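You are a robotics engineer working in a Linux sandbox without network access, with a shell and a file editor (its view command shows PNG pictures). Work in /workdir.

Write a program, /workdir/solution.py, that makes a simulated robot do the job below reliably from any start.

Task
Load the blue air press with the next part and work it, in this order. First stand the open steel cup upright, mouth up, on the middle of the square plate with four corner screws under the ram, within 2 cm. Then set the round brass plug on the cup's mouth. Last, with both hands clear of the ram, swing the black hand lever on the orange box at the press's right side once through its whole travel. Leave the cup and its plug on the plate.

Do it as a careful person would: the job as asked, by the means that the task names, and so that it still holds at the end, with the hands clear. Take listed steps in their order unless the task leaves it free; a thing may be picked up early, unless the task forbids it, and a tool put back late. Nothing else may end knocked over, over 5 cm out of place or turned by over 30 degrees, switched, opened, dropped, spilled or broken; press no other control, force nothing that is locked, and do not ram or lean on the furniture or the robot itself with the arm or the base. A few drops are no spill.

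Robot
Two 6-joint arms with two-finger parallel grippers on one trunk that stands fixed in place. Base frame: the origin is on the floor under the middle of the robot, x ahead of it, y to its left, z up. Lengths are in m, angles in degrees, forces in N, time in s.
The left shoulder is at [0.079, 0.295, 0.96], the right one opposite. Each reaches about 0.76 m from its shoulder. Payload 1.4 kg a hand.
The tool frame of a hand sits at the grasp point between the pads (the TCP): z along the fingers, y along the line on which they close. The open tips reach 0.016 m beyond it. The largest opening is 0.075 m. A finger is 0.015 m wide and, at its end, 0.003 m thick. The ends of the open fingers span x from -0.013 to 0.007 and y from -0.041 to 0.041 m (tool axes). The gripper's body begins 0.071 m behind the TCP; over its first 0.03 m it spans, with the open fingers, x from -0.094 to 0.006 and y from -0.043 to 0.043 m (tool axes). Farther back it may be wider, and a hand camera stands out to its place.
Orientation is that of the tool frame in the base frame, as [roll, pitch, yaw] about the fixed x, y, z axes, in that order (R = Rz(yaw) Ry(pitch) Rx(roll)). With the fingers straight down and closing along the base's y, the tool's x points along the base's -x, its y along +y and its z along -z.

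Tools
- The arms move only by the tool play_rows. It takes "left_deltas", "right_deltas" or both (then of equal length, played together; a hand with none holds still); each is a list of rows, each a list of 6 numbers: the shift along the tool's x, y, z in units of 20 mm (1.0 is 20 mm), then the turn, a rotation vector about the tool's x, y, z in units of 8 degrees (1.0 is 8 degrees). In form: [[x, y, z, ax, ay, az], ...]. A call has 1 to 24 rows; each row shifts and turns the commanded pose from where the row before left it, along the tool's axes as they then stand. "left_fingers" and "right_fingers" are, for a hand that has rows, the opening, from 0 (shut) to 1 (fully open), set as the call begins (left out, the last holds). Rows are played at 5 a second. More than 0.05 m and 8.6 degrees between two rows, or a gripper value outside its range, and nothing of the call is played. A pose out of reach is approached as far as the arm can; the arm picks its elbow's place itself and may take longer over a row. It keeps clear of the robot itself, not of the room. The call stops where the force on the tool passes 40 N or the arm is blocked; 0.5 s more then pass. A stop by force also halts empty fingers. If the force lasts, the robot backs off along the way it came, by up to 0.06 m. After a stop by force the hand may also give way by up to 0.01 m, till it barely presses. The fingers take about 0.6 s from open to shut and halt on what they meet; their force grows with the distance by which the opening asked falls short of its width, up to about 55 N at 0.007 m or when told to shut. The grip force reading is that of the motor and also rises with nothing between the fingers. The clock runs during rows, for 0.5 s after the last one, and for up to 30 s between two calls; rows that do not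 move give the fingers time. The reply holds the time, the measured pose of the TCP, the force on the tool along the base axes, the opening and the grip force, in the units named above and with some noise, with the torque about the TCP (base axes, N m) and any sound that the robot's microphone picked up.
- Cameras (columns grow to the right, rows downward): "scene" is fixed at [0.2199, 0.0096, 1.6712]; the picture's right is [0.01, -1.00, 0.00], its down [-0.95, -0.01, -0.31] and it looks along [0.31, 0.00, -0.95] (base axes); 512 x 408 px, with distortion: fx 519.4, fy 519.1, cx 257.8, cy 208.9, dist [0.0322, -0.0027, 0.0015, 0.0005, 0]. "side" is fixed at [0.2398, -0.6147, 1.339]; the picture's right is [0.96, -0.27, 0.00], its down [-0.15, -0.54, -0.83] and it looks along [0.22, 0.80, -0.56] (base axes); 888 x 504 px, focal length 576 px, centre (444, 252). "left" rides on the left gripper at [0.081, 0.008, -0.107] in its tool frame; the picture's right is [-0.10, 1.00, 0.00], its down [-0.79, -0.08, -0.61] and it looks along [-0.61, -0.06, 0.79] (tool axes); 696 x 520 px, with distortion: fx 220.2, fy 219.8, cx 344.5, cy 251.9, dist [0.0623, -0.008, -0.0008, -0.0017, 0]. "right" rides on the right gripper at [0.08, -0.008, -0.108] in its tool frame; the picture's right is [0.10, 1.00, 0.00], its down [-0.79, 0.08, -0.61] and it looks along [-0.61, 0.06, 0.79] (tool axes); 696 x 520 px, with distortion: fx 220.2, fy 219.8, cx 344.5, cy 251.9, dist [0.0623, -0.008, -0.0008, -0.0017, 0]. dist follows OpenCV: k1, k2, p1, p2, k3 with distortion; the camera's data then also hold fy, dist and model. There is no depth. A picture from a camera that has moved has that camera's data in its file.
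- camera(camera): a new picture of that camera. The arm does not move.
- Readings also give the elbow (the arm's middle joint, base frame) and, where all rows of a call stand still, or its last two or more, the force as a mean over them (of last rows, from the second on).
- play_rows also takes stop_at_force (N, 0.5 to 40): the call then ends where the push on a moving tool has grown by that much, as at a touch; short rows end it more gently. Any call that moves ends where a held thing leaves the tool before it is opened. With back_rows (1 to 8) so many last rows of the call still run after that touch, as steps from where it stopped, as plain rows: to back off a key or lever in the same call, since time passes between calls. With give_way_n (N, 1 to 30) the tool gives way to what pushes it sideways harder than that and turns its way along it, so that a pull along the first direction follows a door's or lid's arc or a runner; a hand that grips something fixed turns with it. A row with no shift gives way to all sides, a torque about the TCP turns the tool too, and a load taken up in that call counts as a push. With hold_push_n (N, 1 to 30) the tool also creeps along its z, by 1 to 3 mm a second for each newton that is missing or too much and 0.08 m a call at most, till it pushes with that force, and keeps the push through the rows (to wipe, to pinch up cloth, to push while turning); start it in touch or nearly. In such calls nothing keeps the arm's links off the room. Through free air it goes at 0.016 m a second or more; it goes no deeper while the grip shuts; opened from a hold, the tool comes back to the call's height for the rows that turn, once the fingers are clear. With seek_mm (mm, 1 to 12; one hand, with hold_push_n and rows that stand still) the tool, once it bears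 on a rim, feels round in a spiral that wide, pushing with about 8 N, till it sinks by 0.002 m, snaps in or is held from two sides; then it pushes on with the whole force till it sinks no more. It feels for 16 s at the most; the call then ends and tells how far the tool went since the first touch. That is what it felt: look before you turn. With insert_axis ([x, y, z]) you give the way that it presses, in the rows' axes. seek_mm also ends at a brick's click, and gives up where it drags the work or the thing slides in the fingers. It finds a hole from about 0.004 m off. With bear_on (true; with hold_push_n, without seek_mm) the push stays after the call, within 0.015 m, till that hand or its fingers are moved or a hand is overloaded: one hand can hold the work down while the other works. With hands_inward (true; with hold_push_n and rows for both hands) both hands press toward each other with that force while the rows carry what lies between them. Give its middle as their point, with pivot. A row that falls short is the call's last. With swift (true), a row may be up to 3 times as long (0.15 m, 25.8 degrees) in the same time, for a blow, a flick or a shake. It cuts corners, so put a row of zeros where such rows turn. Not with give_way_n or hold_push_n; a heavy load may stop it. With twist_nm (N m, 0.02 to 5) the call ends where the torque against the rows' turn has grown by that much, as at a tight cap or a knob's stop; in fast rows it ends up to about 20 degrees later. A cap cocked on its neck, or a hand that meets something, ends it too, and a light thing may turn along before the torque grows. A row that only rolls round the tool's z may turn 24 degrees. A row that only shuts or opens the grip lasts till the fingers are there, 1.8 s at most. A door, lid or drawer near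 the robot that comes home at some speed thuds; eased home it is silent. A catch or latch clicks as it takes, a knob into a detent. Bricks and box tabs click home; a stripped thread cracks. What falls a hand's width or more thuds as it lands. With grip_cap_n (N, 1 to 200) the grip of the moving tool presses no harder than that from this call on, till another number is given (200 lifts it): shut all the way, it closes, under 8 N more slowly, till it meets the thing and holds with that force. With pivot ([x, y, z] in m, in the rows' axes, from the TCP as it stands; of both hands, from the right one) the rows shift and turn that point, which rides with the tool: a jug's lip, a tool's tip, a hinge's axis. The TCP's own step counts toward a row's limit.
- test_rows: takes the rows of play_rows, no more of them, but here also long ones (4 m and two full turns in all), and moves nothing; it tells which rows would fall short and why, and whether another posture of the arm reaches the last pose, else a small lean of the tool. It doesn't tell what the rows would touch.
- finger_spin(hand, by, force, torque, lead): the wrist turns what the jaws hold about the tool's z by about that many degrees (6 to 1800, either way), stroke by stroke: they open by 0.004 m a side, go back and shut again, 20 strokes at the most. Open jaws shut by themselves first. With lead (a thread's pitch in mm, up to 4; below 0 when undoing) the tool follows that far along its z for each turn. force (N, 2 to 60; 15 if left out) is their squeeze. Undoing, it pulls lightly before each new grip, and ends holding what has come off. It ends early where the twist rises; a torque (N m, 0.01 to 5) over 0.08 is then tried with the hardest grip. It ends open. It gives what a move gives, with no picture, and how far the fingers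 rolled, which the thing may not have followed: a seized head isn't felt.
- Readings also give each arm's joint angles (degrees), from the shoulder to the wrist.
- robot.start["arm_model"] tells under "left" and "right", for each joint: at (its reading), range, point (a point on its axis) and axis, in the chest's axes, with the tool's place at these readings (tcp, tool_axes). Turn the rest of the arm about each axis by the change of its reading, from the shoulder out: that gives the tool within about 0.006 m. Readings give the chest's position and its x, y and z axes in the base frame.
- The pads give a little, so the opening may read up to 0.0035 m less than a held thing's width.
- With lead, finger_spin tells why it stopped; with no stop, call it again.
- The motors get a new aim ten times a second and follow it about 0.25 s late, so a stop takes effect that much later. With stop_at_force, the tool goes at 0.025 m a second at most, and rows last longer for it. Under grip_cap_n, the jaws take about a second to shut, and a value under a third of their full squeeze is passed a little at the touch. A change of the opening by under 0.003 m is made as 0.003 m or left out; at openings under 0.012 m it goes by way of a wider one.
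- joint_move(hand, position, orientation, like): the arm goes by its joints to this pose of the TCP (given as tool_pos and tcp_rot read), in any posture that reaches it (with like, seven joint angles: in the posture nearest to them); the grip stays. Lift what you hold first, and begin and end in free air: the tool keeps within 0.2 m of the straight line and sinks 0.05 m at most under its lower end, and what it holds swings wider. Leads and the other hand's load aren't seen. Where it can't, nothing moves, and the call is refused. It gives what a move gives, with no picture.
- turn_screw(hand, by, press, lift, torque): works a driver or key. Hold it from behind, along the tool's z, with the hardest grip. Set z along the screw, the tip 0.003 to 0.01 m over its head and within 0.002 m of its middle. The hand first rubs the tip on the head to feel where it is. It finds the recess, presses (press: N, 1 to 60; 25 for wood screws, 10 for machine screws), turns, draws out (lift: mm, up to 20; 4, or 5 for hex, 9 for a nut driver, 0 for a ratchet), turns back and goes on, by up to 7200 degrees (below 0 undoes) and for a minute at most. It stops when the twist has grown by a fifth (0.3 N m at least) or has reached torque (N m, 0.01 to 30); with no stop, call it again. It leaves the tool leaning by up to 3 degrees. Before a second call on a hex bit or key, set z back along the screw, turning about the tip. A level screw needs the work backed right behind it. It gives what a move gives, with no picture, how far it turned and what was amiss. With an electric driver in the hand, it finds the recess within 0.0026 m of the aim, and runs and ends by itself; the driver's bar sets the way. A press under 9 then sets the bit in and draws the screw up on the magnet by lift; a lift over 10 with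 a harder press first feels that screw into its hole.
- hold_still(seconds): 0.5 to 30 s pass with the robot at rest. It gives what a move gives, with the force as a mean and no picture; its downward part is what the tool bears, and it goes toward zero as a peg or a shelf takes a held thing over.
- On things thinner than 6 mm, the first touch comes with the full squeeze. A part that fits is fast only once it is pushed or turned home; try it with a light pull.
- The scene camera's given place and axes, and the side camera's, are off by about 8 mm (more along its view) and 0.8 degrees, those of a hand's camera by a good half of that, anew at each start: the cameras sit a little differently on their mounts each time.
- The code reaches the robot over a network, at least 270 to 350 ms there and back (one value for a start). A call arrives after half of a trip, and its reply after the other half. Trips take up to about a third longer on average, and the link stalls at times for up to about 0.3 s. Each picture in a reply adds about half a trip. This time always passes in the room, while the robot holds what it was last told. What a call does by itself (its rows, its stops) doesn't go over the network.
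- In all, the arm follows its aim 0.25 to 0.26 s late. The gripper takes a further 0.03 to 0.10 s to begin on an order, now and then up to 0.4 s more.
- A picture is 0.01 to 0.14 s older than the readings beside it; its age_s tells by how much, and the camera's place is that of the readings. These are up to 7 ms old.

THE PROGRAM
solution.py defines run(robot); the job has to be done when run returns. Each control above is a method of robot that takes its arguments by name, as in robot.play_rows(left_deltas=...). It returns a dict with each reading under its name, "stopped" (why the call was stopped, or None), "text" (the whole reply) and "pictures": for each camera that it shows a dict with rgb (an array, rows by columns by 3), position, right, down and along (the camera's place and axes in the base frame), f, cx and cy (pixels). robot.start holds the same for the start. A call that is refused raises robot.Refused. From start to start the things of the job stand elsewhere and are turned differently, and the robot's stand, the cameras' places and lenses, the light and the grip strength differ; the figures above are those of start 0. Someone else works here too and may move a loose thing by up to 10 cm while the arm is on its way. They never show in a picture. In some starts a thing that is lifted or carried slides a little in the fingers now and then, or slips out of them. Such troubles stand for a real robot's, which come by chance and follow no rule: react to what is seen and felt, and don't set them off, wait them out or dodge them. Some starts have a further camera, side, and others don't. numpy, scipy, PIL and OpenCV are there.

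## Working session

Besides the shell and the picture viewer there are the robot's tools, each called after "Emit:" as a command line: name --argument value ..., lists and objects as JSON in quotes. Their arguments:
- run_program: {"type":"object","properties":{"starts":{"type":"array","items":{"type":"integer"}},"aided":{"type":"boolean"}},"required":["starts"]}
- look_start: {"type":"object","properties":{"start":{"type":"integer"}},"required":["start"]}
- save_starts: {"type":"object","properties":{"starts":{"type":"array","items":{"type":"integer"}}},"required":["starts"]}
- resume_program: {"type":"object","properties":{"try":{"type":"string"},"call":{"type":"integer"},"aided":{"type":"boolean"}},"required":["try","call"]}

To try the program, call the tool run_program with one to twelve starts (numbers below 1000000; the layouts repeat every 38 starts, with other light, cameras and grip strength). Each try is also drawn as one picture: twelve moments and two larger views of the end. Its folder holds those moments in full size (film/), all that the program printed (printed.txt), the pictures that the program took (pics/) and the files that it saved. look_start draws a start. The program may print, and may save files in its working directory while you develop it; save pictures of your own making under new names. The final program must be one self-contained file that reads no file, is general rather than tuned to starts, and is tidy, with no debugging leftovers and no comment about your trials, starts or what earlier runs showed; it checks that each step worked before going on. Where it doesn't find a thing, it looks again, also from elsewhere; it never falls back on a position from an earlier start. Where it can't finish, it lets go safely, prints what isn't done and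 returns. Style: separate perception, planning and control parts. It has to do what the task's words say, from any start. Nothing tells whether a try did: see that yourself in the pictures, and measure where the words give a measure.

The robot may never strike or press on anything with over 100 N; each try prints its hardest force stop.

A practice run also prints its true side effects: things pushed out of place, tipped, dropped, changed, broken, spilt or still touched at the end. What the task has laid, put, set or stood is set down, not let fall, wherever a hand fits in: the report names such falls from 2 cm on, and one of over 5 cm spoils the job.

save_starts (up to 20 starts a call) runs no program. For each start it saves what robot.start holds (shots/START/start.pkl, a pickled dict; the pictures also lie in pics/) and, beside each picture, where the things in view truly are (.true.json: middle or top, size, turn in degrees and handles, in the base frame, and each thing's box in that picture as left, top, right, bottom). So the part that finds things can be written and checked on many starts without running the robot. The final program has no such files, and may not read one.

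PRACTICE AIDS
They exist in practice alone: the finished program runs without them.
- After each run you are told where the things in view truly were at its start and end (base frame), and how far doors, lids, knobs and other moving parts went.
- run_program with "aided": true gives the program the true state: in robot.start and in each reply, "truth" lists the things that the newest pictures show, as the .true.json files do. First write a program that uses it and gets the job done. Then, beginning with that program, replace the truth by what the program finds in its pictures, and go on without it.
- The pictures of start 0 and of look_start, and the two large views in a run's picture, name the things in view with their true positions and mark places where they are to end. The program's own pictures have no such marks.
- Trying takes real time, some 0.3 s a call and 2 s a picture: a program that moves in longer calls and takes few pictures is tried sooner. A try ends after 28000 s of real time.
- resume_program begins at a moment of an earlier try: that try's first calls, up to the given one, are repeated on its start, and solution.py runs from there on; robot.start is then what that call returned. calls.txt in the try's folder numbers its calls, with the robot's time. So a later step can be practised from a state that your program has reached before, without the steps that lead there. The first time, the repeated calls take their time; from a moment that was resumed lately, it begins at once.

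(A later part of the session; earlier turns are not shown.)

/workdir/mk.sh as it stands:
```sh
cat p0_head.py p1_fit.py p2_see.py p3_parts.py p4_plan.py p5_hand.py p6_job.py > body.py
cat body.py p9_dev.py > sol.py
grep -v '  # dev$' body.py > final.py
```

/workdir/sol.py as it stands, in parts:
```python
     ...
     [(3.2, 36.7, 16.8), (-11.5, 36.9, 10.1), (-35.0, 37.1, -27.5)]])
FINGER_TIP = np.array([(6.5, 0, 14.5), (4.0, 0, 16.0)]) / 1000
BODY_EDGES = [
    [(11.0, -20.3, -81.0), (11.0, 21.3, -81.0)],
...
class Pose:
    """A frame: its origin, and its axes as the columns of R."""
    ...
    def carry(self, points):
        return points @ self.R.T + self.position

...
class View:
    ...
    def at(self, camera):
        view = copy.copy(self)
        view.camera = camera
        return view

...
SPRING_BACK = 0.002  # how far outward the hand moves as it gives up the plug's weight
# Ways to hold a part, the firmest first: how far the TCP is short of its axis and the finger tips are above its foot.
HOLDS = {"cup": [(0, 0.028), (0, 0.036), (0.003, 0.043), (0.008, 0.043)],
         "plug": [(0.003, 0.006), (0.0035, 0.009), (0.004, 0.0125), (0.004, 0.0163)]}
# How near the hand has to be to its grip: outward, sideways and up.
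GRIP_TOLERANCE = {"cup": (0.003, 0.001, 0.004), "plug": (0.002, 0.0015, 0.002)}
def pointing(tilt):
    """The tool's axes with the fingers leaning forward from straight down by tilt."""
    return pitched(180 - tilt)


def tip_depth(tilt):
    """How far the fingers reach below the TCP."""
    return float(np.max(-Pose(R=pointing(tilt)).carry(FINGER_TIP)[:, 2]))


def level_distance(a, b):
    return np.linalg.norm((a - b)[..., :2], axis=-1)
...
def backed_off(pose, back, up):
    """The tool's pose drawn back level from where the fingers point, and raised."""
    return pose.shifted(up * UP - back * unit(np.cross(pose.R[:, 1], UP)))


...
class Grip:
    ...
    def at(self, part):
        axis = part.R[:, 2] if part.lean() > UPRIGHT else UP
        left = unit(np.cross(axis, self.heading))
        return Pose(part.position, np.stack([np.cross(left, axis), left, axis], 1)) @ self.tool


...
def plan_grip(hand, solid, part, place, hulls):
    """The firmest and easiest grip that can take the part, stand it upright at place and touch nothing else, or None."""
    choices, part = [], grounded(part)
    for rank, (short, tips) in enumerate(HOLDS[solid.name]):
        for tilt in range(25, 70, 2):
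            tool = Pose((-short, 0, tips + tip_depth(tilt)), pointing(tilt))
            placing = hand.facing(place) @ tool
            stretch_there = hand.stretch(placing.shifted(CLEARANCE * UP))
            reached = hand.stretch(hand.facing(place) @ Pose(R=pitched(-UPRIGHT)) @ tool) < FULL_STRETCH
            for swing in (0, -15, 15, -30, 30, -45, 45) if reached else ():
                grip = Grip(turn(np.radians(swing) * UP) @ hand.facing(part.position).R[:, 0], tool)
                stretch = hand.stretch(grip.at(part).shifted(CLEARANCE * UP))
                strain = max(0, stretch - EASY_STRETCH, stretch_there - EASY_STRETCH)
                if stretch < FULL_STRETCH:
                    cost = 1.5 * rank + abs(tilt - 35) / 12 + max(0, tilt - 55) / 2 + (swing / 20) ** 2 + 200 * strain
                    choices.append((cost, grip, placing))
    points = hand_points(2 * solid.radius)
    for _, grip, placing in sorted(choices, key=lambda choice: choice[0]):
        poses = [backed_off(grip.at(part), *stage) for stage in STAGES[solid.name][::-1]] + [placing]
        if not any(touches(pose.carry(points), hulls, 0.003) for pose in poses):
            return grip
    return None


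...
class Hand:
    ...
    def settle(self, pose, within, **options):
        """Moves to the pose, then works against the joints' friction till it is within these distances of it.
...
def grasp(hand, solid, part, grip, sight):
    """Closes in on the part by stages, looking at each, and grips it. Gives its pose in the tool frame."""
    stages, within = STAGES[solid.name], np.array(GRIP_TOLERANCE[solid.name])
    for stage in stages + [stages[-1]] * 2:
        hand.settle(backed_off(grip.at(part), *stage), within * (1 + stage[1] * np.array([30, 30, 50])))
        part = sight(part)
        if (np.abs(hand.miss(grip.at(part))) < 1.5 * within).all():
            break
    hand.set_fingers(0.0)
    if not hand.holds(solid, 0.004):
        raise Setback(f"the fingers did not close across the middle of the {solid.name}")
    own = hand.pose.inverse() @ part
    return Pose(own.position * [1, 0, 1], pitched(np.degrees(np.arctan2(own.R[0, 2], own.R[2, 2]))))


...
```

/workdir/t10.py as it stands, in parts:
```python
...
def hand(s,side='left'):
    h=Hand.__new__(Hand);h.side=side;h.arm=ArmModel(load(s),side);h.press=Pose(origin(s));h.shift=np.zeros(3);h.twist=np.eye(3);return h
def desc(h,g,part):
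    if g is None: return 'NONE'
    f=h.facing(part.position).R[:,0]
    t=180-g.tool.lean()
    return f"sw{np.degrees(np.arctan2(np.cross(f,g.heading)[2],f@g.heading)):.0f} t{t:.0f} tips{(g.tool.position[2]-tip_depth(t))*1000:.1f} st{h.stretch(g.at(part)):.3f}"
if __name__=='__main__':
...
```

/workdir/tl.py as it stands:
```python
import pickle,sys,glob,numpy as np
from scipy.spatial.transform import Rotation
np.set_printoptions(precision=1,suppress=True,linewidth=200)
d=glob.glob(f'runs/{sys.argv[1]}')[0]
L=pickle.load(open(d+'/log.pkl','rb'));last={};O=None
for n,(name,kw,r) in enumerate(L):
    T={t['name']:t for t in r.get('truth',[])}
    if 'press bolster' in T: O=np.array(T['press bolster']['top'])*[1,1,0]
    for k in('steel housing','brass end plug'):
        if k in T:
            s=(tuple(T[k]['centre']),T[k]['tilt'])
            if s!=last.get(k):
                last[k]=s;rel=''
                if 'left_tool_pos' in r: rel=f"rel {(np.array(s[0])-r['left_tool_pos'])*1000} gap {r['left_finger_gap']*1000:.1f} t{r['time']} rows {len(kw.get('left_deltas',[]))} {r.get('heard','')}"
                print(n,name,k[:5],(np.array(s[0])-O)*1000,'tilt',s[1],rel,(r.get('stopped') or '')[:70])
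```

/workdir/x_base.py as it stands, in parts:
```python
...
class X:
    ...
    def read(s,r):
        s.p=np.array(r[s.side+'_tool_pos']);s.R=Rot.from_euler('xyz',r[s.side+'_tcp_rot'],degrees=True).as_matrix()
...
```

```bash
cd /workdir; python3 - <<'EOF'
def sub(f,a,b):
    s=open(f).read(); assert s.count(a)==1,(f,a,s.count(a)); open(f,'w').write(s.replace(a,b))
sub('p0_head.py','FINGER_TIP = np.array([(6.5, 0, 14.5), (4.0, 0, 16.0)]) / 1000\n','FINGER_TIP = np.array([0.007, 0, 0.016])  # the corner that is lowest when the fingers lean forward, in m\n')
sub('p4_plan.py','''def tip_depth(tilt):
    """How far the fingers reach below the TCP."""
    return float(np.max(-Pose(R=pointing(tilt)).carry(FINGER_TIP)[:, 2]))


''','''def holding(tilt, back, tips):
    """The tool's pose in a part's frame for one of the HOLDS."""
    lead, _, drop = pointing(tilt) @ FINGER_TIP
    return Pose((-back * lead, 0, tips - drop), pointing(tilt))


''')
sub('p4_plan.py','''# Ways to hold a part, the firmest first: how far the TCP is short of its axis and the finger tips are above its foot.
HOLDS = {"cup": [(0, 0.028), (0, 0.036), (0.003, 0.043), (0.008, 0.043)],
         "plug": [(0.003, 0.006), (0.0035, 0.009), (0.004, 0.0125), (0.004, 0.0163)]}
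''','''# Ways to hold a part, the firmest first: what lies on its axis (0: the TCP, 1: the finger tips) and how far the tips
# are above its foot.
HOLDS = {"cup": [(0, 0.027), (0, 0.035), (0.3, 0.042), (0.8, 0.042)],
         "plug": [(0.7, 0.0055), (0.8, 0.009), (0.9, 0.0125), (1, 0.0163)]}
''')
sub('p4_plan.py','''    for rank, (short, tips) in enumerate(HOLDS[solid.name]):
        for tilt in range(25, 70, 2):
            tool = Pose((-short, 0, tips + tip_depth(tilt)), pointing(tilt))
''','''    for rank, hold in enumerate(HOLDS[solid.name]):
        for tilt in range(25, 70, 2):
            tool = holding(tilt, *hold)
''')
sub('p6_job.py','''        hand.settle(backed_off(grip.at(part), *stage), within * (1 + stage[1] * np.array([30, 30, 50])))
''','''        slack = 1 + stage[1] * np.array([30, 30, 50])
        hand.settle(backed_off(grip.at(part), *stage), within * slack, step=0.03 if stage[1] else 0.005)
''')
sub('t10.py','(g.tool.position[2]-tip_depth(t))*1000','g.tool.carry(FINGER_TIP)[2]*1000')
EOF
sh mk.sh; python3 t10.py; cp sol.py solution.py
```

```text
0 | [610.  55.] | 0.1s | sw0 t37 tips27.0 st0.634 | sw0 t39 tips5.5 st0.846 | cocked sw0 t43 tips9.0 st0.936 | far sw0 t55 tips27.0 st0.942 | lean sw0 t39 tips9.0 st0.854 | adj sw-15 t51 tips5.5 st0.779
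1 | [660. 105.] | 0.1s | sw0 t45 tips27.0 st0.600 | sw0 t45 tips5.5 st0.888 | cocked sw0 t49 tips9.0 st0.930 | far sw0 t63 tips42.0 st0.939 | lean sw0 t45 tips9.0 st0.904 | adj sw-30 t45 tips5.5 st0.924
2 | [560.   5.] | 0.1s | sw0 t35 tips27.0 st0.595 | sw0 t35 tips5.5 st0.800 | cocked sw0 t41 tips9.0 st0.924 | far sw0 t51 tips27.0 st0.933 | lean sw0 t35 tips5.5 st0.798 | adj sw-15 t37 tips5.5 st0.828
4 | [660.  55.] | 0.1s | sw0 t49 tips27.0 st0.600 | sw0 t49 tips5.5 st0.870 | cocked sw-15 t55 tips9.0 st0.933 | far sw0 t63 tips42.0 st0.966 | lean sw15 t49 tips9.0 st0.875 | adj sw-15 t51 tips9.0 st0.870
7 | [560.  55.] | 0.2s | sw0 t35 tips27.0 st0.548 | sw0 t35 tips16.3 st0.763 | cocked sw0 t35 tips9.0 st0.924 | far sw0 t45 tips27.0 st0.926 | lean sw0 t29 tips5.5 st0.839 | adj sw-15 t45 tips5.5 st0.731
8 | [610. 105.] | 0.2s | sw0 t35 tips27.0 st0.592 | sw0 t35 tips16.3 st0.840 | cocked sw0 t39 tips9.0 st0.929 | far sw0 t49 tips27.0 st0.943 | lean sw-15 t35 tips5.5 st0.903 | adj sw-30 t35 tips5.5 st0.898
15 | [660.   5.] | 0.1s | sw0 t53 tips27.0 st0.613 | sw0 t53 tips12.5 st0.851 | cocked sw0 t59 tips12.5 st0.934 | far NONE | lean sw30 t55 tips9.0 st0.872 | adj sw-15 t55 tips5.5 st0.875
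16 | [660. 105.] | 0.1s | sw0 t45 tips27.0 st0.657 | sw0 t45 tips5.5 st0.890 | cocked sw-15 t51 tips9.0 st0.925 | far sw0 t63 tips42.0 st0.939 | lean sw0 t45 tips9.0 st0.905 | adj sw-30 t45 tips5.5 st0.925
18 | [560. 105.] | 0.2s | sw0 t35 tips27.0 st0.509 | sw0 t35 tips16.3 st0.746 | cocked sw0 t35 tips9.0 st0.881 | far sw0 t39 tips27.0 st0.931 | lean sw-15 t35 tips5.5 st0.808 | adj sw-30 t35 tips5.5 st0.806
19 | [560.  55.] | 0.1s | sw0 t35 tips27.0 st0.496 | sw0 t35 tips5.5 st0.789 | cocked sw0 t35 tips9.0 st0.926 | far sw0 t45 tips27.0 st0.928 | lean sw-15 t35 tips5.5 st0.805 | adj sw-15 t45 tips5.5 st0.731
25 | [660.  55.] | 0.1s | sw0 t49 tips27.0 st0.688 | sw0 t49 tips5.5 st0.863 | cocked sw-15 t55 tips9.0 st0.933 | far sw0 t63 tips42.0 st0.966 | lean sw15 t49 tips9.0 st0.876 | adj sw-15 t51 tips9.0 st0.870
29 | [660. 105.] | 0.1s | sw0 t45 tips27.0 st0.639 | sw0 t45 tips16.3 st0.868 | cocked sw-15 t51 tips9.0 st0.925 | far sw0 t63 tips42.0 st0.939 | lean sw0 t45 tips9.0 st0.904 | adj sw-30 t45 tips5.5 st0.925
34 | [560. 105.] | 0.1s | sw0 t35 tips27.0 st0.626 | sw0 t35 tips5.5 st0.777 | cocked sw0 t35 tips9.0 st0.881 | far sw0 t39 tips27.0 st0.931 | lean sw-15 t35 tips5.5 st0.807 | adj sw-30 t35 tips5.5 st0.805
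```

Emit:
run_program --starts '[28,67,46,53,56,45,72,62,50,57]' --aided true

```text
start 28: the program ran to its end; ended at 183 s after 71 calls; force stops 0; side effects: none; picture: runs/022_start28/film.png
truly, at the start (base frame, m): steel housing middle [0.488, 0.206, 0.81], turned -176.0 degrees; press bolster top [0.61, 0.055, 0.795], turned -90.0 degrees; brass end plug middle [0.616, 0.197, 0.791], turned -90.0 degrees; press lever middle [0.529, -0.22, 0.723], turned to -25.0 degrees (shut -25.0, open 25.0)
truly, at the end (base frame, m): steel housing middle [0.605, 0.056, 0.825], turned 172.0 degrees; press bolster top [0.61, 0.055, 0.795], turned -90.0 degrees; brass end plug middle [0.605, 0.056, 0.858], turned -103.0 degrees; press lever middle [0.529, -0.22, 0.657], turned to 25.0 degrees (shut -25.0, open 25.0); press ram middle [0.61, 0.055, 1.04], slid to 0.3665 (shut 0.0, open 0.42)
truly, parts that move: press lever turns from -25 (shut) to 25 (open) degrees: -25 at the start, -25 to 25 on the way, 25 at the end; press ram slides from 0 (shut) to 420 (open) mm: 237.1 at the start, 237.1 to 366.5 on the way, 366.5 at the end
Done: the cup and its plug stand on the plate, and the lever is swung.

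start 67: the program ran to its end; ended at 222 s after 87 calls; force stops 0; side effects: none; picture: runs/022_start67/film.png
truly, at the start (base frame, m): steel housing middle [0.529, 0.186, 0.81], turned -143.0 degrees; press bolster top [0.66, 0.105, 0.795], turned -90.0 degrees; brass end plug middle [0.668, 0.247, 0.791], turned -90.0 degrees; press lever middle [0.579, -0.17, 0.723], turned to -25.0 degrees (shut -25.0, open 25.0)
truly, at the end (base frame, m): steel housing middle [0.657, 0.109, 0.825], turned -146.0 degrees; press bolster top [0.66, 0.105, 0.795], turned -90.0 degrees; brass end plug middle [0.657, 0.109, 0.858], turned -102.0 degrees; press lever middle [0.579, -0.17, 0.657], turned to 25.0 degrees (shut -25.0, open 25.0); press ram middle [0.66, 0.105, 1.04], slid to 0.3665 (shut 0.0, open 0.42)
truly, parts that move: press lever turns from -25 (shut) to 25 (open) degrees: -25 at the start, -25 to 25 on the way, 25 at the end; press ram slides from 0 (shut) to 420 (open) mm: 226.5 at the start, 226.5 to 366.5 on the way, 366.5 at the end
Done: the cup and its plug stand on the plate, and the lever is swung.

start 46: the program ran to its end; ended at 213 s after 81 calls; force stops 0; side effects: none; picture: runs/022_start46/film.png
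truly, at the start (base frame, m): steel housing middle [0.475, 0.287, 0.81], turned 74.0 degrees; press bolster top [0.61, 0.105, 0.795], turned -90.0 degrees; brass end plug middle [0.61, 0.247, 0.791], turned -90.0 degrees; press lever middle [0.529, -0.17, 0.723], turned to -25.0 degrees (shut -25.0, open 25.0)
truly, at the end (base frame, m): steel housing middle [0.61, 0.106, 0.825], turned 55.0 degrees; press bolster top [0.61, 0.105, 0.795], turned -90.0 degrees; brass end plug middle [0.61, 0.106, 0.858], turned -104.0 degrees; press lever middle [0.529, -0.17, 0.657], turned to 25.0 degrees (shut -25.0, open 25.0); press ram middle [0.61, 0.105, 1.04], slid to 0.3665 (shut 0.0, open 0.42)
truly, parts that move: press lever turns from -25 (shut) to 25 (open) degrees: -25 at the start, -25 to 25 on the way, 25 at the end; press ram slides from 0 (shut) to 420 (open) mm: 248.7 at the start, 248.7 to 366.5 on the way, 366.5 at the end
Setback: the left arm was stopped in row 14 (left hand): the held thing left the tool
Done: the cup and its plug stand on the plate, and the lever is swung.

start 53: the program ran to its end; ended at 196 s after 70 calls; force stops 0; side effects: none; picture: runs/022_start53/film.png
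truly, at the start (base frame, m): steel housing middle [0.55, 0.204, 0.81], turned 13.0 degrees; press bolster top [0.66, 0.005, 0.795], turned -90.0 degrees; brass end plug middle [0.68, 0.178, 0.791], turned -90.0 degrees; press lever middle [0.579, -0.27, 0.723], turned to -25.0 degrees (shut -25.0, open 25.0)
truly, at the end (base frame, m): steel housing middle [0.657, 0.0, 0.825], turned -6.0 degrees; press bolster top [0.66, 0.005, 0.795], turned -90.0 degrees; brass end plug middle [0.657, 0.0, 0.858], turned -105.0 degrees; press lever middle [0.579, -0.27, 0.657], turned to 25.0 degrees (shut -25.0, open 25.0)
truly, parts that move: press lever turns from -25 (shut) to 25 (open) degrees: -25 at the start, -25 to 25 on the way, 25 at the end; press ram slides from 0 (shut) to 420 (open) mm: 239.2 at the start, 239.2 to 366.5 on the way, 366.5 at the end
Done: the cup and its plug stand on the plate, and the lever is swung.

start 56: the program ran to its end; ended at 177 s after 67 calls; force stops 0; side effects: none; picture: runs/022_start56/film.png
truly, at the start (base frame, m): steel housing middle [0.427, 0.251, 0.81], turned 141.0 degrees; press bolster top [0.56, 0.105, 0.795], turned -90.0 degrees; brass end plug middle [0.56, 0.247, 0.791], turned -90.0 degrees; press lever middle [0.479, -0.17, 0.723], turned to -25.0 degrees (shut -25.0, open 25.0)
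truly, at the end (base frame, m): steel housing middle [0.557, 0.107, 0.825], turned 127.0 degrees; press bolster top [0.56, 0.105, 0.795], turned -90.0 degrees; brass end plug middle [0.557, 0.107, 0.858], turned -107.0 degrees; press lever middle [0.479, -0.17, 0.657], turned to 25.0 degrees (shut -25.0, open 25.0); press ram middle [0.56, 0.105, 1.04], slid to 0.3665 (shut 0.0, open 0.42)
truly, parts that move: press lever turns from -25 (shut) to 25 (open) degrees: -25 at the start, -25 to 25 on the way, 25 at the end; press ram slides from 0 (shut) to 420 (open) mm: 243.4 at the start, 243.4 to 366.5 on the way, 366.5 at the end
Done: the cup and its plug stand on the plate, and the lever is swung.

start 45: the program ran to its end; ended at 191 s after 74 calls; force stops 0; side effects: none; picture: runs/022_start45/film.png
truly, at the start (base frame, m): steel housing middle [0.439, 0.2, 0.81], turned 51.0 degrees; press bolster top [0.56, 0.055, 0.795], turned -90.0 degrees; brass end plug middle [0.562, 0.197, 0.791], turned -90.0 degrees; press lever middle [0.479, -0.22, 0.723], turned to -25.0 degrees (shut -25.0, open 25.0)
truly, at the end (base frame, m): steel housing middle [0.556, 0.057, 0.825], turned 35.0 degrees; press bolster top [0.56, 0.055, 0.795], turned -90.0 degrees; brass end plug middle [0.556, 0.057, 0.858], turned -105.0 degrees; press lever middle [0.479, -0.22, 0.657], turned to 25.0 degrees (shut -25.0, open 25.0); press ram middle [0.56, 0.055, 1.04], slid to 0.3665 (shut 0.0, open 0.42)
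truly, parts that move: press lever turns from -25 (shut) to 25 (open) degrees: -25 at the start, -25 to 25 on the way, 25 at the end; press ram slides from 0 (shut) to 420 (open) mm: 240.3 at the start, 240.3 to 366.5 on the way, 366.5 at the end
Setback: the cup was not where it had been
Done: the cup and its plug stand on the plate, and the lever is swung.

start 72: the program ran to its end; ended at 205 s after 77 calls; force stops 0; side effects: none; picture: runs/022_start72/film.png
truly, at the start (base frame, m): steel housing middle [0.493, 0.287, 0.81], turned -93.0 degrees; press bolster top [0.56, 0.105, 0.795], turned -90.0 degrees; brass end plug middle [0.58, 0.283, 0.791], turned -90.0 degrees; press lever middle [0.479, -0.17, 0.723], turned to -25.0 degrees (shut -25.0, open 25.0)
truly, at the end (base frame, m): steel housing middle [0.555, 0.111, 0.825], turned -116.0 degrees; press bolster top [0.56, 0.105, 0.795], turned -90.0 degrees; brass end plug middle [0.555, 0.111, 0.858], turned -110.0 degrees; press lever middle [0.479, -0.17, 0.657], turned to 25.0 degrees (shut -25.0, open 25.0); press ram middle [0.56, 0.105, 1.04], slid to 0.3665 (shut 0.0, open 0.42)
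truly, parts that move: press lever turns from -25 (shut) to 25 (open) degrees: -25 at the start, -25 to 25 on the way, 25 at the end; press ram slides from 0 (shut) to 420 (open) mm: 240.3 at the start, 240.3 to 366.5 on the way, 366.5 at the end
Setback: the left arm was stopped in row 14 (left hand): the held thing left the tool
Done: the cup and its plug stand on the plate, and the lever is swung.

start 62: the program ran to its end; ended at 208 s after 78 calls; force stops 0; side effects: none; picture: runs/022_start62/film.png
truly, at the start (base frame, m): steel housing middle [0.541, 0.201, 0.81], turned 175.0 degrees; press bolster top [0.61, 0.055, 0.795], turned -90.0 degrees; brass end plug middle [0.63, 0.245, 0.791], turned -90.0 degrees; press lever middle [0.529, -0.22, 0.723], turned to -25.0 degrees (shut -25.0, open 25.0)
truly, at the end (base frame, m): steel housing middle [0.607, 0.062, 0.825], turned 157.0 degrees; press bolster top [0.61, 0.055, 0.795], turned -90.0 degrees; brass end plug middle [0.607, 0.062, 0.858], turned -102.0 degrees; press lever middle [0.529, -0.22, 0.657], turned to 25.0 degrees (shut -25.0, open 25.0); press ram middle [0.61, 0.055, 1.04], slid to 0.3665 (shut 0.0, open 0.42)
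truly, parts that move: press lever turns from -25 (shut) to 25 (open) degrees: -25 at the start, -25 to 25 on the way, 25 at the end; press ram slides from 0 (shut) to 420 (open) mm: 244.5 at the start, 244.5 to 366.5 on the way, 366.5 at the end
Setback: the cup was not where it had been
Done: the cup and its plug stand on the plate, and the lever is swung.

start 50: the program ran to its end; ended at 178 s after 67 calls; force stops 0; side effects: none; picture: runs/022_start50/film.png
truly, at the start (base frame, m): steel housing middle [0.49, 0.128, 0.81], turned -73.0 degrees; press bolster top [0.61, 0.105, 0.795], turned -90.0 degrees; brass end plug middle [0.63, 0.292, 0.791], turned -90.0 degrees; press lever middle [0.529, -0.17, 0.723], turned to -25.0 degrees (shut -25.0, open 25.0)
truly, at the end (base frame, m): steel housing middle [0.607, 0.103, 0.825], turned -70.0 degrees; press bolster top [0.61, 0.105, 0.795], turned -90.0 degrees; brass end plug middle [0.607, 0.103, 0.858], turned -109.0 degrees; press lever middle [0.529, -0.17, 0.657], turned to 25.0 degrees (shut -25.0, open 25.0); press ram middle [0.61, 0.105, 1.04], slid to 0.3665 (shut 0.0, open 0.42)
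truly, parts that move: press lever turns from -25 (shut) to 25 (open) degrees: -25 at the start, -25 to 25 on the way, 25 at the end; press ram slides from 0 (shut) to 420 (open) mm: 238.2 at the start, 238.2 to 366.5 on the way, 366.5 at the end
Done: the cup and its plug stand on the plate, and the lever is swung.

start 57: the program ran to its end; ended at 192 s after 76 calls; force stops 0; side effects: none; picture: runs/022_start57/film.png
truly, at the start (base frame, m): steel housing middle [0.422, 0.273, 0.81], turned 175.0 degrees; press bolster top [0.56, 0.055, 0.795], turned -90.0 degrees; brass end plug middle [0.58, 0.219, 0.791], turned -90.0 degrees; press lever middle [0.479, -0.22, 0.723], turned to -25.0 degrees (shut -25.0, open 25.0)
truly, at the end (base frame, m): steel housing middle [0.57, 0.048, 0.825], turned 166.0 degrees; press bolster top [0.56, 0.055, 0.795], turned -90.0 degrees; brass end plug middle [0.57, 0.048, 0.858], turned -108.0 degrees; press lever middle [0.479, -0.22, 0.657], turned to 25.0 degrees (shut -25.0, open 25.0); press ram middle [0.56, 0.055, 1.04], slid to 0.3665 (shut 0.0, open 0.42)
truly, parts that move: press lever turns from -25 (shut) to 25 (open) degrees: -25 at the start, -25 to 25 on the way, 25 at the end; press ram slides from 0 (shut) to 420 (open) mm: 0 at the start, 0 to 366.5 on the way, 366.5 at the end
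Setback: the cup was not where it had been
Setback: the left arm was stopped in row 10 (left hand): the held thing left the tool
Done: the cup and its plug stand on the plate, and the lever is swung.
```

```bash
cd /workdir; ls runs | tail -12; for r in 28 67 46 53 56 45 72 62 50 57; do echo "== $r"; grep -E "RES|lined|landed|seen|grip|SETBACK" runs/022_start$r/trace.txt | cut -c1-100; done
```

```text
021_start29
021_start5
022_start28
022_start45
022_start46
022_start50
022_start53
022_start56
022_start57
022_start62
022_start67
022_start72
== 28
5 grip -12.0 41.0 [ 0.   0.  43.7]
26 grip -10.0 43.0 [-5.8  0.  32.8]
43 lined [ 1.9 -4.3  8.3]
45 lined [ 0.7 -0.7  1.9]
45 RES before [ 0. -1. 50.] tilt 1 cup [-4.  0.]
46 landed [ 0.4 -0.5 -8.7]
46 RES down [ 1.  0. 40.] tilt 1 cup [-4.  0.]
48 RES RELEASED [ 0.  1. 38.] tilt 9 cup [-4.  0.]
52 seen [ 0.9 -0.5 66.7] 10.2
== 67
5 grip -16.0 43.0 [ 0.   0.  43.5]
23 grip -6.0 45.0 [-6.4  0.  32.6]
44 lined [ 0.7 -3.7  8.6]
46 lined [-3.7  0.4 -1.6]
48 lined [ 1.  -0.5 -1.1]
48 RES before [ 2. -2. 46.] tilt 1 cup [-3.  4.]
49 landed [ 3.8 -0.6 -8.2]
49 RES down [ 6. -3. 41.] tilt 1 cup [-3.  4.]
53 lined [ 8.1 -1.2 20.1]
55 lined [-1.6  0.4 -1. ]
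57 lined [ 1.7 -0.9  1.5]
59 lined [-1.3  0.6 -0.9]
61 lined [ 0.6 -0.8  1.2]
61 RES before [-2. -1. 49.] tilt 2 cup [-3.  4.]
62 landed [  1.3   0.4 -10.3]
62 RES down [ 0.  0. 39.] tilt 2 cup [-3.  4.]
64 RES RELEASED [ 0.  0. 39.] tilt 3 cup [-3.  4.]
68 seen [ 3.2 -0.8 67.4] 4.2
== 46
5 grip -4.0 35.0 [ 0.   0.  44.1]
16 SETBACK the left arm was stopped in row 14 (left hand): the held thing left the tool
20 grip -4.0 35.0 [ 0.   0.  44.1]
40 grip -7.0 37.0 [-4.   0.  33.3]
53 lined [ 0.8 -3.5  6.6]
55 lined [ 0.6 -0.9  1.2]
55 RES before [-1. -1. 49.] tilt 1 cup [0. 1.]
56 landed [  0.7  -0.1 -10.3]
56 RES down [ 1.  0. 40.] tilt 1 cup [0. 1.]
58 RES RELEASED [ 0.  0. 40.] tilt 1 cup [0. 1.]
62 seen [ 1.2 -0.5 68.6] 1.5
== 53
5 grip -10.0 55.0 [ 0.   0.  41.9]
23 grip -10.0 53.0 [-7.7  0.  27.7]
38 lined [ 0.8 -0.7  2. ]
40 lined [ 4.   1.1 -1. ]
42 lined [-2.3 -1.  -4. ]
44 lined [0.8 0.  1.8]
44 RES before [-2.  0. 50.] tilt 3 cup [-3. -5.]
45 landed [  1.7   0.4 -10.9]
45 RES down [ 0.  0. 40.] tilt 3 cup [-3. -5.]
47 RES RELEASED [ 0.  0. 40.] tilt 3 cup [-3. -5.]
51 seen [ 1.2 -0.3 69.3] 1.5
== 56
5 grip -10.0 35.0 [ 0.   0.  44.1]
26 grip -8.0 35.0 [-3.4  0.  33.4]
39 lined [ 2.8 -5.7  8.2]
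41 lined [-0.5 -0.2 -0.5]
41 RES before [-2.  0. 48.] tilt 0 cup [-3.  2.]
42 landed [ 0.5 -0.1 -9.1]
42 RES down [ 0.  0. 40.] tilt 1 cup [-3.  2.]
44 RES RELEASED [ 0.  0. 40.] tilt 1 cup [-3.  2.]
48 seen [ 2.6 -1.4 67.9] 2.4
== 45
5 grip -13.0 35.0 [ 0.   0.  44.1]
9 SETBACK the cup was not where it had been
13 grip -10.0 35.0 [ 0.   0.  44.1]
31 grip -10.0 35.0 [-3.4  0.  33.4]
44 lined [ 2.6 -5.2  6.1]
46 lined [-0.5  1.7  0.5]
48 lined [ 0.2 -0.8 -0.9]
48 RES before [-2. -1. 47.] tilt 0 cup [-4.  2.]
49 landed [ 0.8  0.6 -9.5]
49 RES down [ 0.  0. 40.] tilt 0 cup [-4.  2.]
51 RES RELEASED [ 0.  0. 40.] tilt 0 cup [-4.  2.]
55 seen [ 1.6 -0.4 68.3] 1.0
== 72
5 grip -1.0 35.0 [ 0.   0.  44.1]
15 SETBACK the left arm was stopped in row 14 (left hand): the held thing left the tool
19 grip -1.0 35.0 [ 0.   0.  44.1]
36 grip -1.0 35.0 [-2.4  0.  22.6]
49 lined [ 1.3 -4.3  6.8]
51 lined [ 0.4  0.3 -0.2]
51 RES before [-1.  0. 48.] tilt 1 cup [-5.  6.]
52 landed [ 0.8 -0.2 -9.2]
52 RES down [ 0.  0. 40.] tilt 1 cup [-5.  6.]
54 RES RELEASED [ 0.  0. 40.] tilt 1 cup [-5.  6.]
58 seen [ 2.3 -0.9 68.4] 2.4
== 62
5 grip -10.0 37.0 [ 0.  0. 44.]
9 SETBACK the cup was not where it had been
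13 grip -4.0 37.0 [ 0.  0. 44.]
31 grip -4.0 37.0 [-2.8  0.  22.5]
44 lined [-1.5 -2.8  5.4]
46 lined [-5.4  0.8  0.2]
48 lined [ 4.2 -0.1 -6.7]
50 lined [ 2.5 -0.8  7. ]
52 lined [-0.5  0.  -2.4]
52 RES before [-2.  1. 46.] tilt 2 cup [-4.  7.]
53 landed [  0.8   0.2 -10.2]
53 RES down [ 1.  0. 40.] tilt 3 cup [-4.  7.]
55 RES RELEASED [ 1.  0. 40.] tilt 3 cup [-4.  7.]
59 seen [ 2.3 -1.2 67.8] 4.1
== 50
5 grip -22.0 37.0 [ 0.  0. 44.]
23 grip -1.0 39.0 [-3.2  0.  22.3]
37 lined [ 1.7 -3.9  6.1]
39 lined [ 1.2 -0.7  3.8]
41 lined [-0.6 -0.6 -5. ]
41 RES before [-2. -1. 43.] tilt 1 cup [-3. -2.]
42 landed [ 0.6  0.3 -9.9]
42 RES down [ 0.  0. 40.] tilt 1 cup [-3. -2.]
44 RES RELEASED [ 0.  0. 40.] tilt 1 cup [-3. -2.]
48 seen [ 3.1 -0.9 67.6] 2.5
== 57
5 grip -6.0 35.0 [ 0.   0.  44.1]
7 SETBACK the cup was not where it had been
11 grip -17.0 35.0 [ 0.   0.  44.1]
25 SETBACK the left arm was stopped in row 10 (left hand): the held thing left the tool
31 grip -10.0 37.0 [-2.8  0.  22.5]
44 lined [ 1.7 -8.   7.1]
46 lined [-0.6  1.9 -3. ]
48 lined [ 2.3 -1.2  2.4]
50 lined [ 0.3  0.3 -1.6]
50 RES before [-1.  0. 46.] tilt 1 cup [10. -7.]
51 landed [-0.8  0.4 -9.4]
51 RES down [ 0.  1. 40.] tilt 0 cup [10. -7.]
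53 RES RELEASED [ 0.  1. 40.] tilt 1 cup [10. -7.]
57 seen [ 1.9 -0.5 68. ] 1.2
```

```bash
cd /workdir; for r in 46 72 57 62 45; do echo "== $r"; python3 tl.py 022_start$r | grep steel | cut -c1-150 | head -9; done; grep -E "^(2[0-9]|3[0-2]) " runs/022_start57/trace.txt | grep -v hue | cut -c1-140
```

```text
== 46
0 start steel [-135.  182.  810.] tilt 0 rel [ 264.1 -227.9 -206.1] gap 75.0 t0.0 rows 0  
16 play_rows steel [-141.  185.  810.] tilt 0 rel [-47.2   5.4 -93.9] gap 0.0 t41.4 rows 14  stopped in row 14 (left hand): the held thing left the to
32 play_rows steel [-142.  184.  810.] tilt 0 rel [ -8.    1.6 -13.6] gap 67.4 t73.8 rows 5  
33 play_rows steel [-144.  184.  837.] tilt 1 rel [ -9.5   1.2 -16.3] gap 67.4 t77.5 rows 14  
35 play_rows steel [  1.   0. 825.] tilt 1 rel [ -5.5   5.9 -18.9] gap 67.4 t93.8 rows 19  
37 play_rows steel [  0.   1. 825.] tilt 0 rel [ -6.7   5.9 -18.8] gap 75.0 t97.1 rows 5  
== 72
0 start steel [-67. 182. 810.] tilt 0 rel [ 199.2   -8.5 -185.7] gap 75.0 t0.0 rows 0  
15 play_rows steel [-72. 183. 810.] tilt 0 rel [-51.4   0.6 -96. ] gap 0.0 t39.4 rows 14  stopped in row 14 (left hand): the held thing left the tool;
29 play_rows steel [-73. 183. 837.] tilt 1 rel [ -7.8  -1.6 -15.1] gap 69.5 t71.2 rows 14  
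31 play_rows steel [ -5.   6. 825.] tilt 0 rel [ -6.8   3.5 -14.5] gap 69.0 t86.2 rows 17  
== 57
0 start steel [-138.  218.  810.] tilt 0 rel [  96.5   52.3 -185.8] gap 75.0 t0.0 rows 0  
6 play_rows steel [-108.  141.  810.] tilt 0 rel [ 88.7 -85.4 -92.3] gap 75.0 t20.2 rows 10  
23 play_rows steel [-111.  142.  837.] tilt 2 rel [-9.3 -0.1 -6.5] gap 67.5 t52.9 rows 13  
25 play_rows steel [ 10.  -7. 825.] tilt 0 rel [-28.8   8.8 -52.6] gap 0.0 t63.8 rows 14  stopped in row 10 (left hand): the held thing left the tool;
== 62
0 start steel [-69. 146. 810.] tilt 0 rel [ 219.   -25.9 -187. ] gap 74.9 t0.0 rows 0  
8 play_rows steel [-77. 199. 810.] tilt 0 rel [ 33.4  51.7 -59.9] gap 74.9 t23.6 rows 6  
24 play_rows steel [-80. 199. 836.] tilt 1 rel [ -9.5   2.  -26. ] gap 69.2 t57.9 rows 16  
26 play_rows steel [ -3.   7. 826.] tilt 1 rel [ -6.2  12.4 -24.7] gap 69.2 t74.0 rows 20  
28 play_rows steel [ -4.   7. 825.] tilt 0 rel [ -9.6  13.2 -27. ] gap 74.9 t76.9 rows 5  
71 play_rows steel [ -3.   7. 825.] tilt 0 rel [ 223.8 -160.6 -218.2] gap 74.5 t189.1 rows 0 snap 
== 45
0 start steel [-121.  145.  810.] tilt 0 rel [ 124.7  -37.4 -185. ] gap 75.0 t0.0 rows 0  
8 play_rows steel [-80. 156. 810.] tilt 0 rel [ 81.    5.8 -52.5] gap 75.0 t23.4 rows 6  
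23 play_rows steel [-80. 155. 810.] tilt 0 rel [ -2.4   0.4 -11.9] gap 69.9 t52.7 rows 5  
24 play_rows steel [-81. 156. 838.] tilt 1 rel [ -3.8   1.6 -14.5] gap 69.9 t56.4 rows 14  
26 play_rows steel [ -4.   2. 825.] tilt 0 rel [ -0.8   3.5 -14.7] gap 69.9 t70.2 rows 15  
20 t46.4 l at [-106.3  141.8  825.3] tilt 35.8 F [-4.2  1.6  0.8] gap 75.0 0.2 
21    look l at [-106.1  141.7  825.8] shift [-16.6 -14.4  10.9] twist [-2.  -3.2  1.2] sh 0.77
21        cup [-107.5  141.3  780.4] lean 0.1 sh 0.76 err [0.5 0.2 2.3] true tilt 0
22 t49.5 l at [-106.3  141.8  825.4] tilt 35.9 F [-2.5  0.5  0.4] gap 67.5 54.8 
23 t52.9 l at [-107.5  142.3  854.4] tilt 34.7 F [  5.4  -1.8 -11.7] gap 67.5 55.5 
24    look l at [-108.3  141.9  853.2] shift [-17.6 -14.3   9.4] twist [-1.9 -2.7  1.1] sh 0.74
24       held cup [-111.2  142.4  807.8] lean 1.8 sh 0.73 err [0.8 0.  2.7] true tilt 2
25 t63.8 l at [ 33.8 -14.  887. ] tilt 44.7 F [-7.1  3.1 -1.6] gap 0.0 42.8 stopped in row 10 (left hand): the held thing left the tool; the
25 SETBACK the left arm was stopped in row 10 (left hand): the held thing left the tool
26 t66.0 l at [ 33.1 -14.1 885.5] tilt 44.6 F [-0.4  0.5  0. ] gap 75.0 0.0 
27 t69.4 l at [ -9.9   7.8 959.4] tilt 44.4 F [ 6.8 -3.6  0.7] gap 75.0 0.0 
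28 t72.6 l at [-170.4    0.5 1034.4] tilt 42.1 F [ 5.2 -3.   2.3] gap 75.0 0.1 
29    look l at [-173.2   -3.2 1035.7] shift [-21.  -17.9  10.3] twist [-2.9 -1.9  1.1] sh 0.78
29        cup [ 11.7  -6.9 793.3] lean 0.3 sh 0.85 err [1.5 0.1 0.2] true tilt 0
29        plug [ 11.6  -8.3 850.3] lean 18.0 sh 0.47 err [ -11.6 -171.3   69.7] true tilt 0
29        plug [ 20.  165.7 778.4] lean 0.1 sh 0.90 err [ 0.   1.7 -1.6] true tilt 0
30 t79.5 l at [-105.4  258.7 1020.7] tilt 41.7 F [-1.8 -1.  -0.6] gap 75.0 0.1 
31    look l at [-101.9  262.3 1023.9] shift [-17.9 -14.4  13.2] twist [-1.6 -3.7  0.8] sh 0.69
31        cup [ 10.6  -8.2 794.9] lean 0.3 sh 0.91 err [ 0.5 -1.   1.8] true tilt 0
31        plug [ 10.9  -7.9 851.1] lean 6.0 sh 0.40 err [  -8.5 -172.9   71. ] true tilt 0
31        plug [ 19.8 164.4 778.9] lean 0.1 sh 0.70 err [-0.2  0.4 -1.1] true tilt 0
31 grip -10.0 37.0 [-2.8  0.  22.5]
32 t85.5 l at [-13.3 173.5 887.4] tilt 37.0 F [-5.9  1.5  0. ] gap 75.0 0.0 
```

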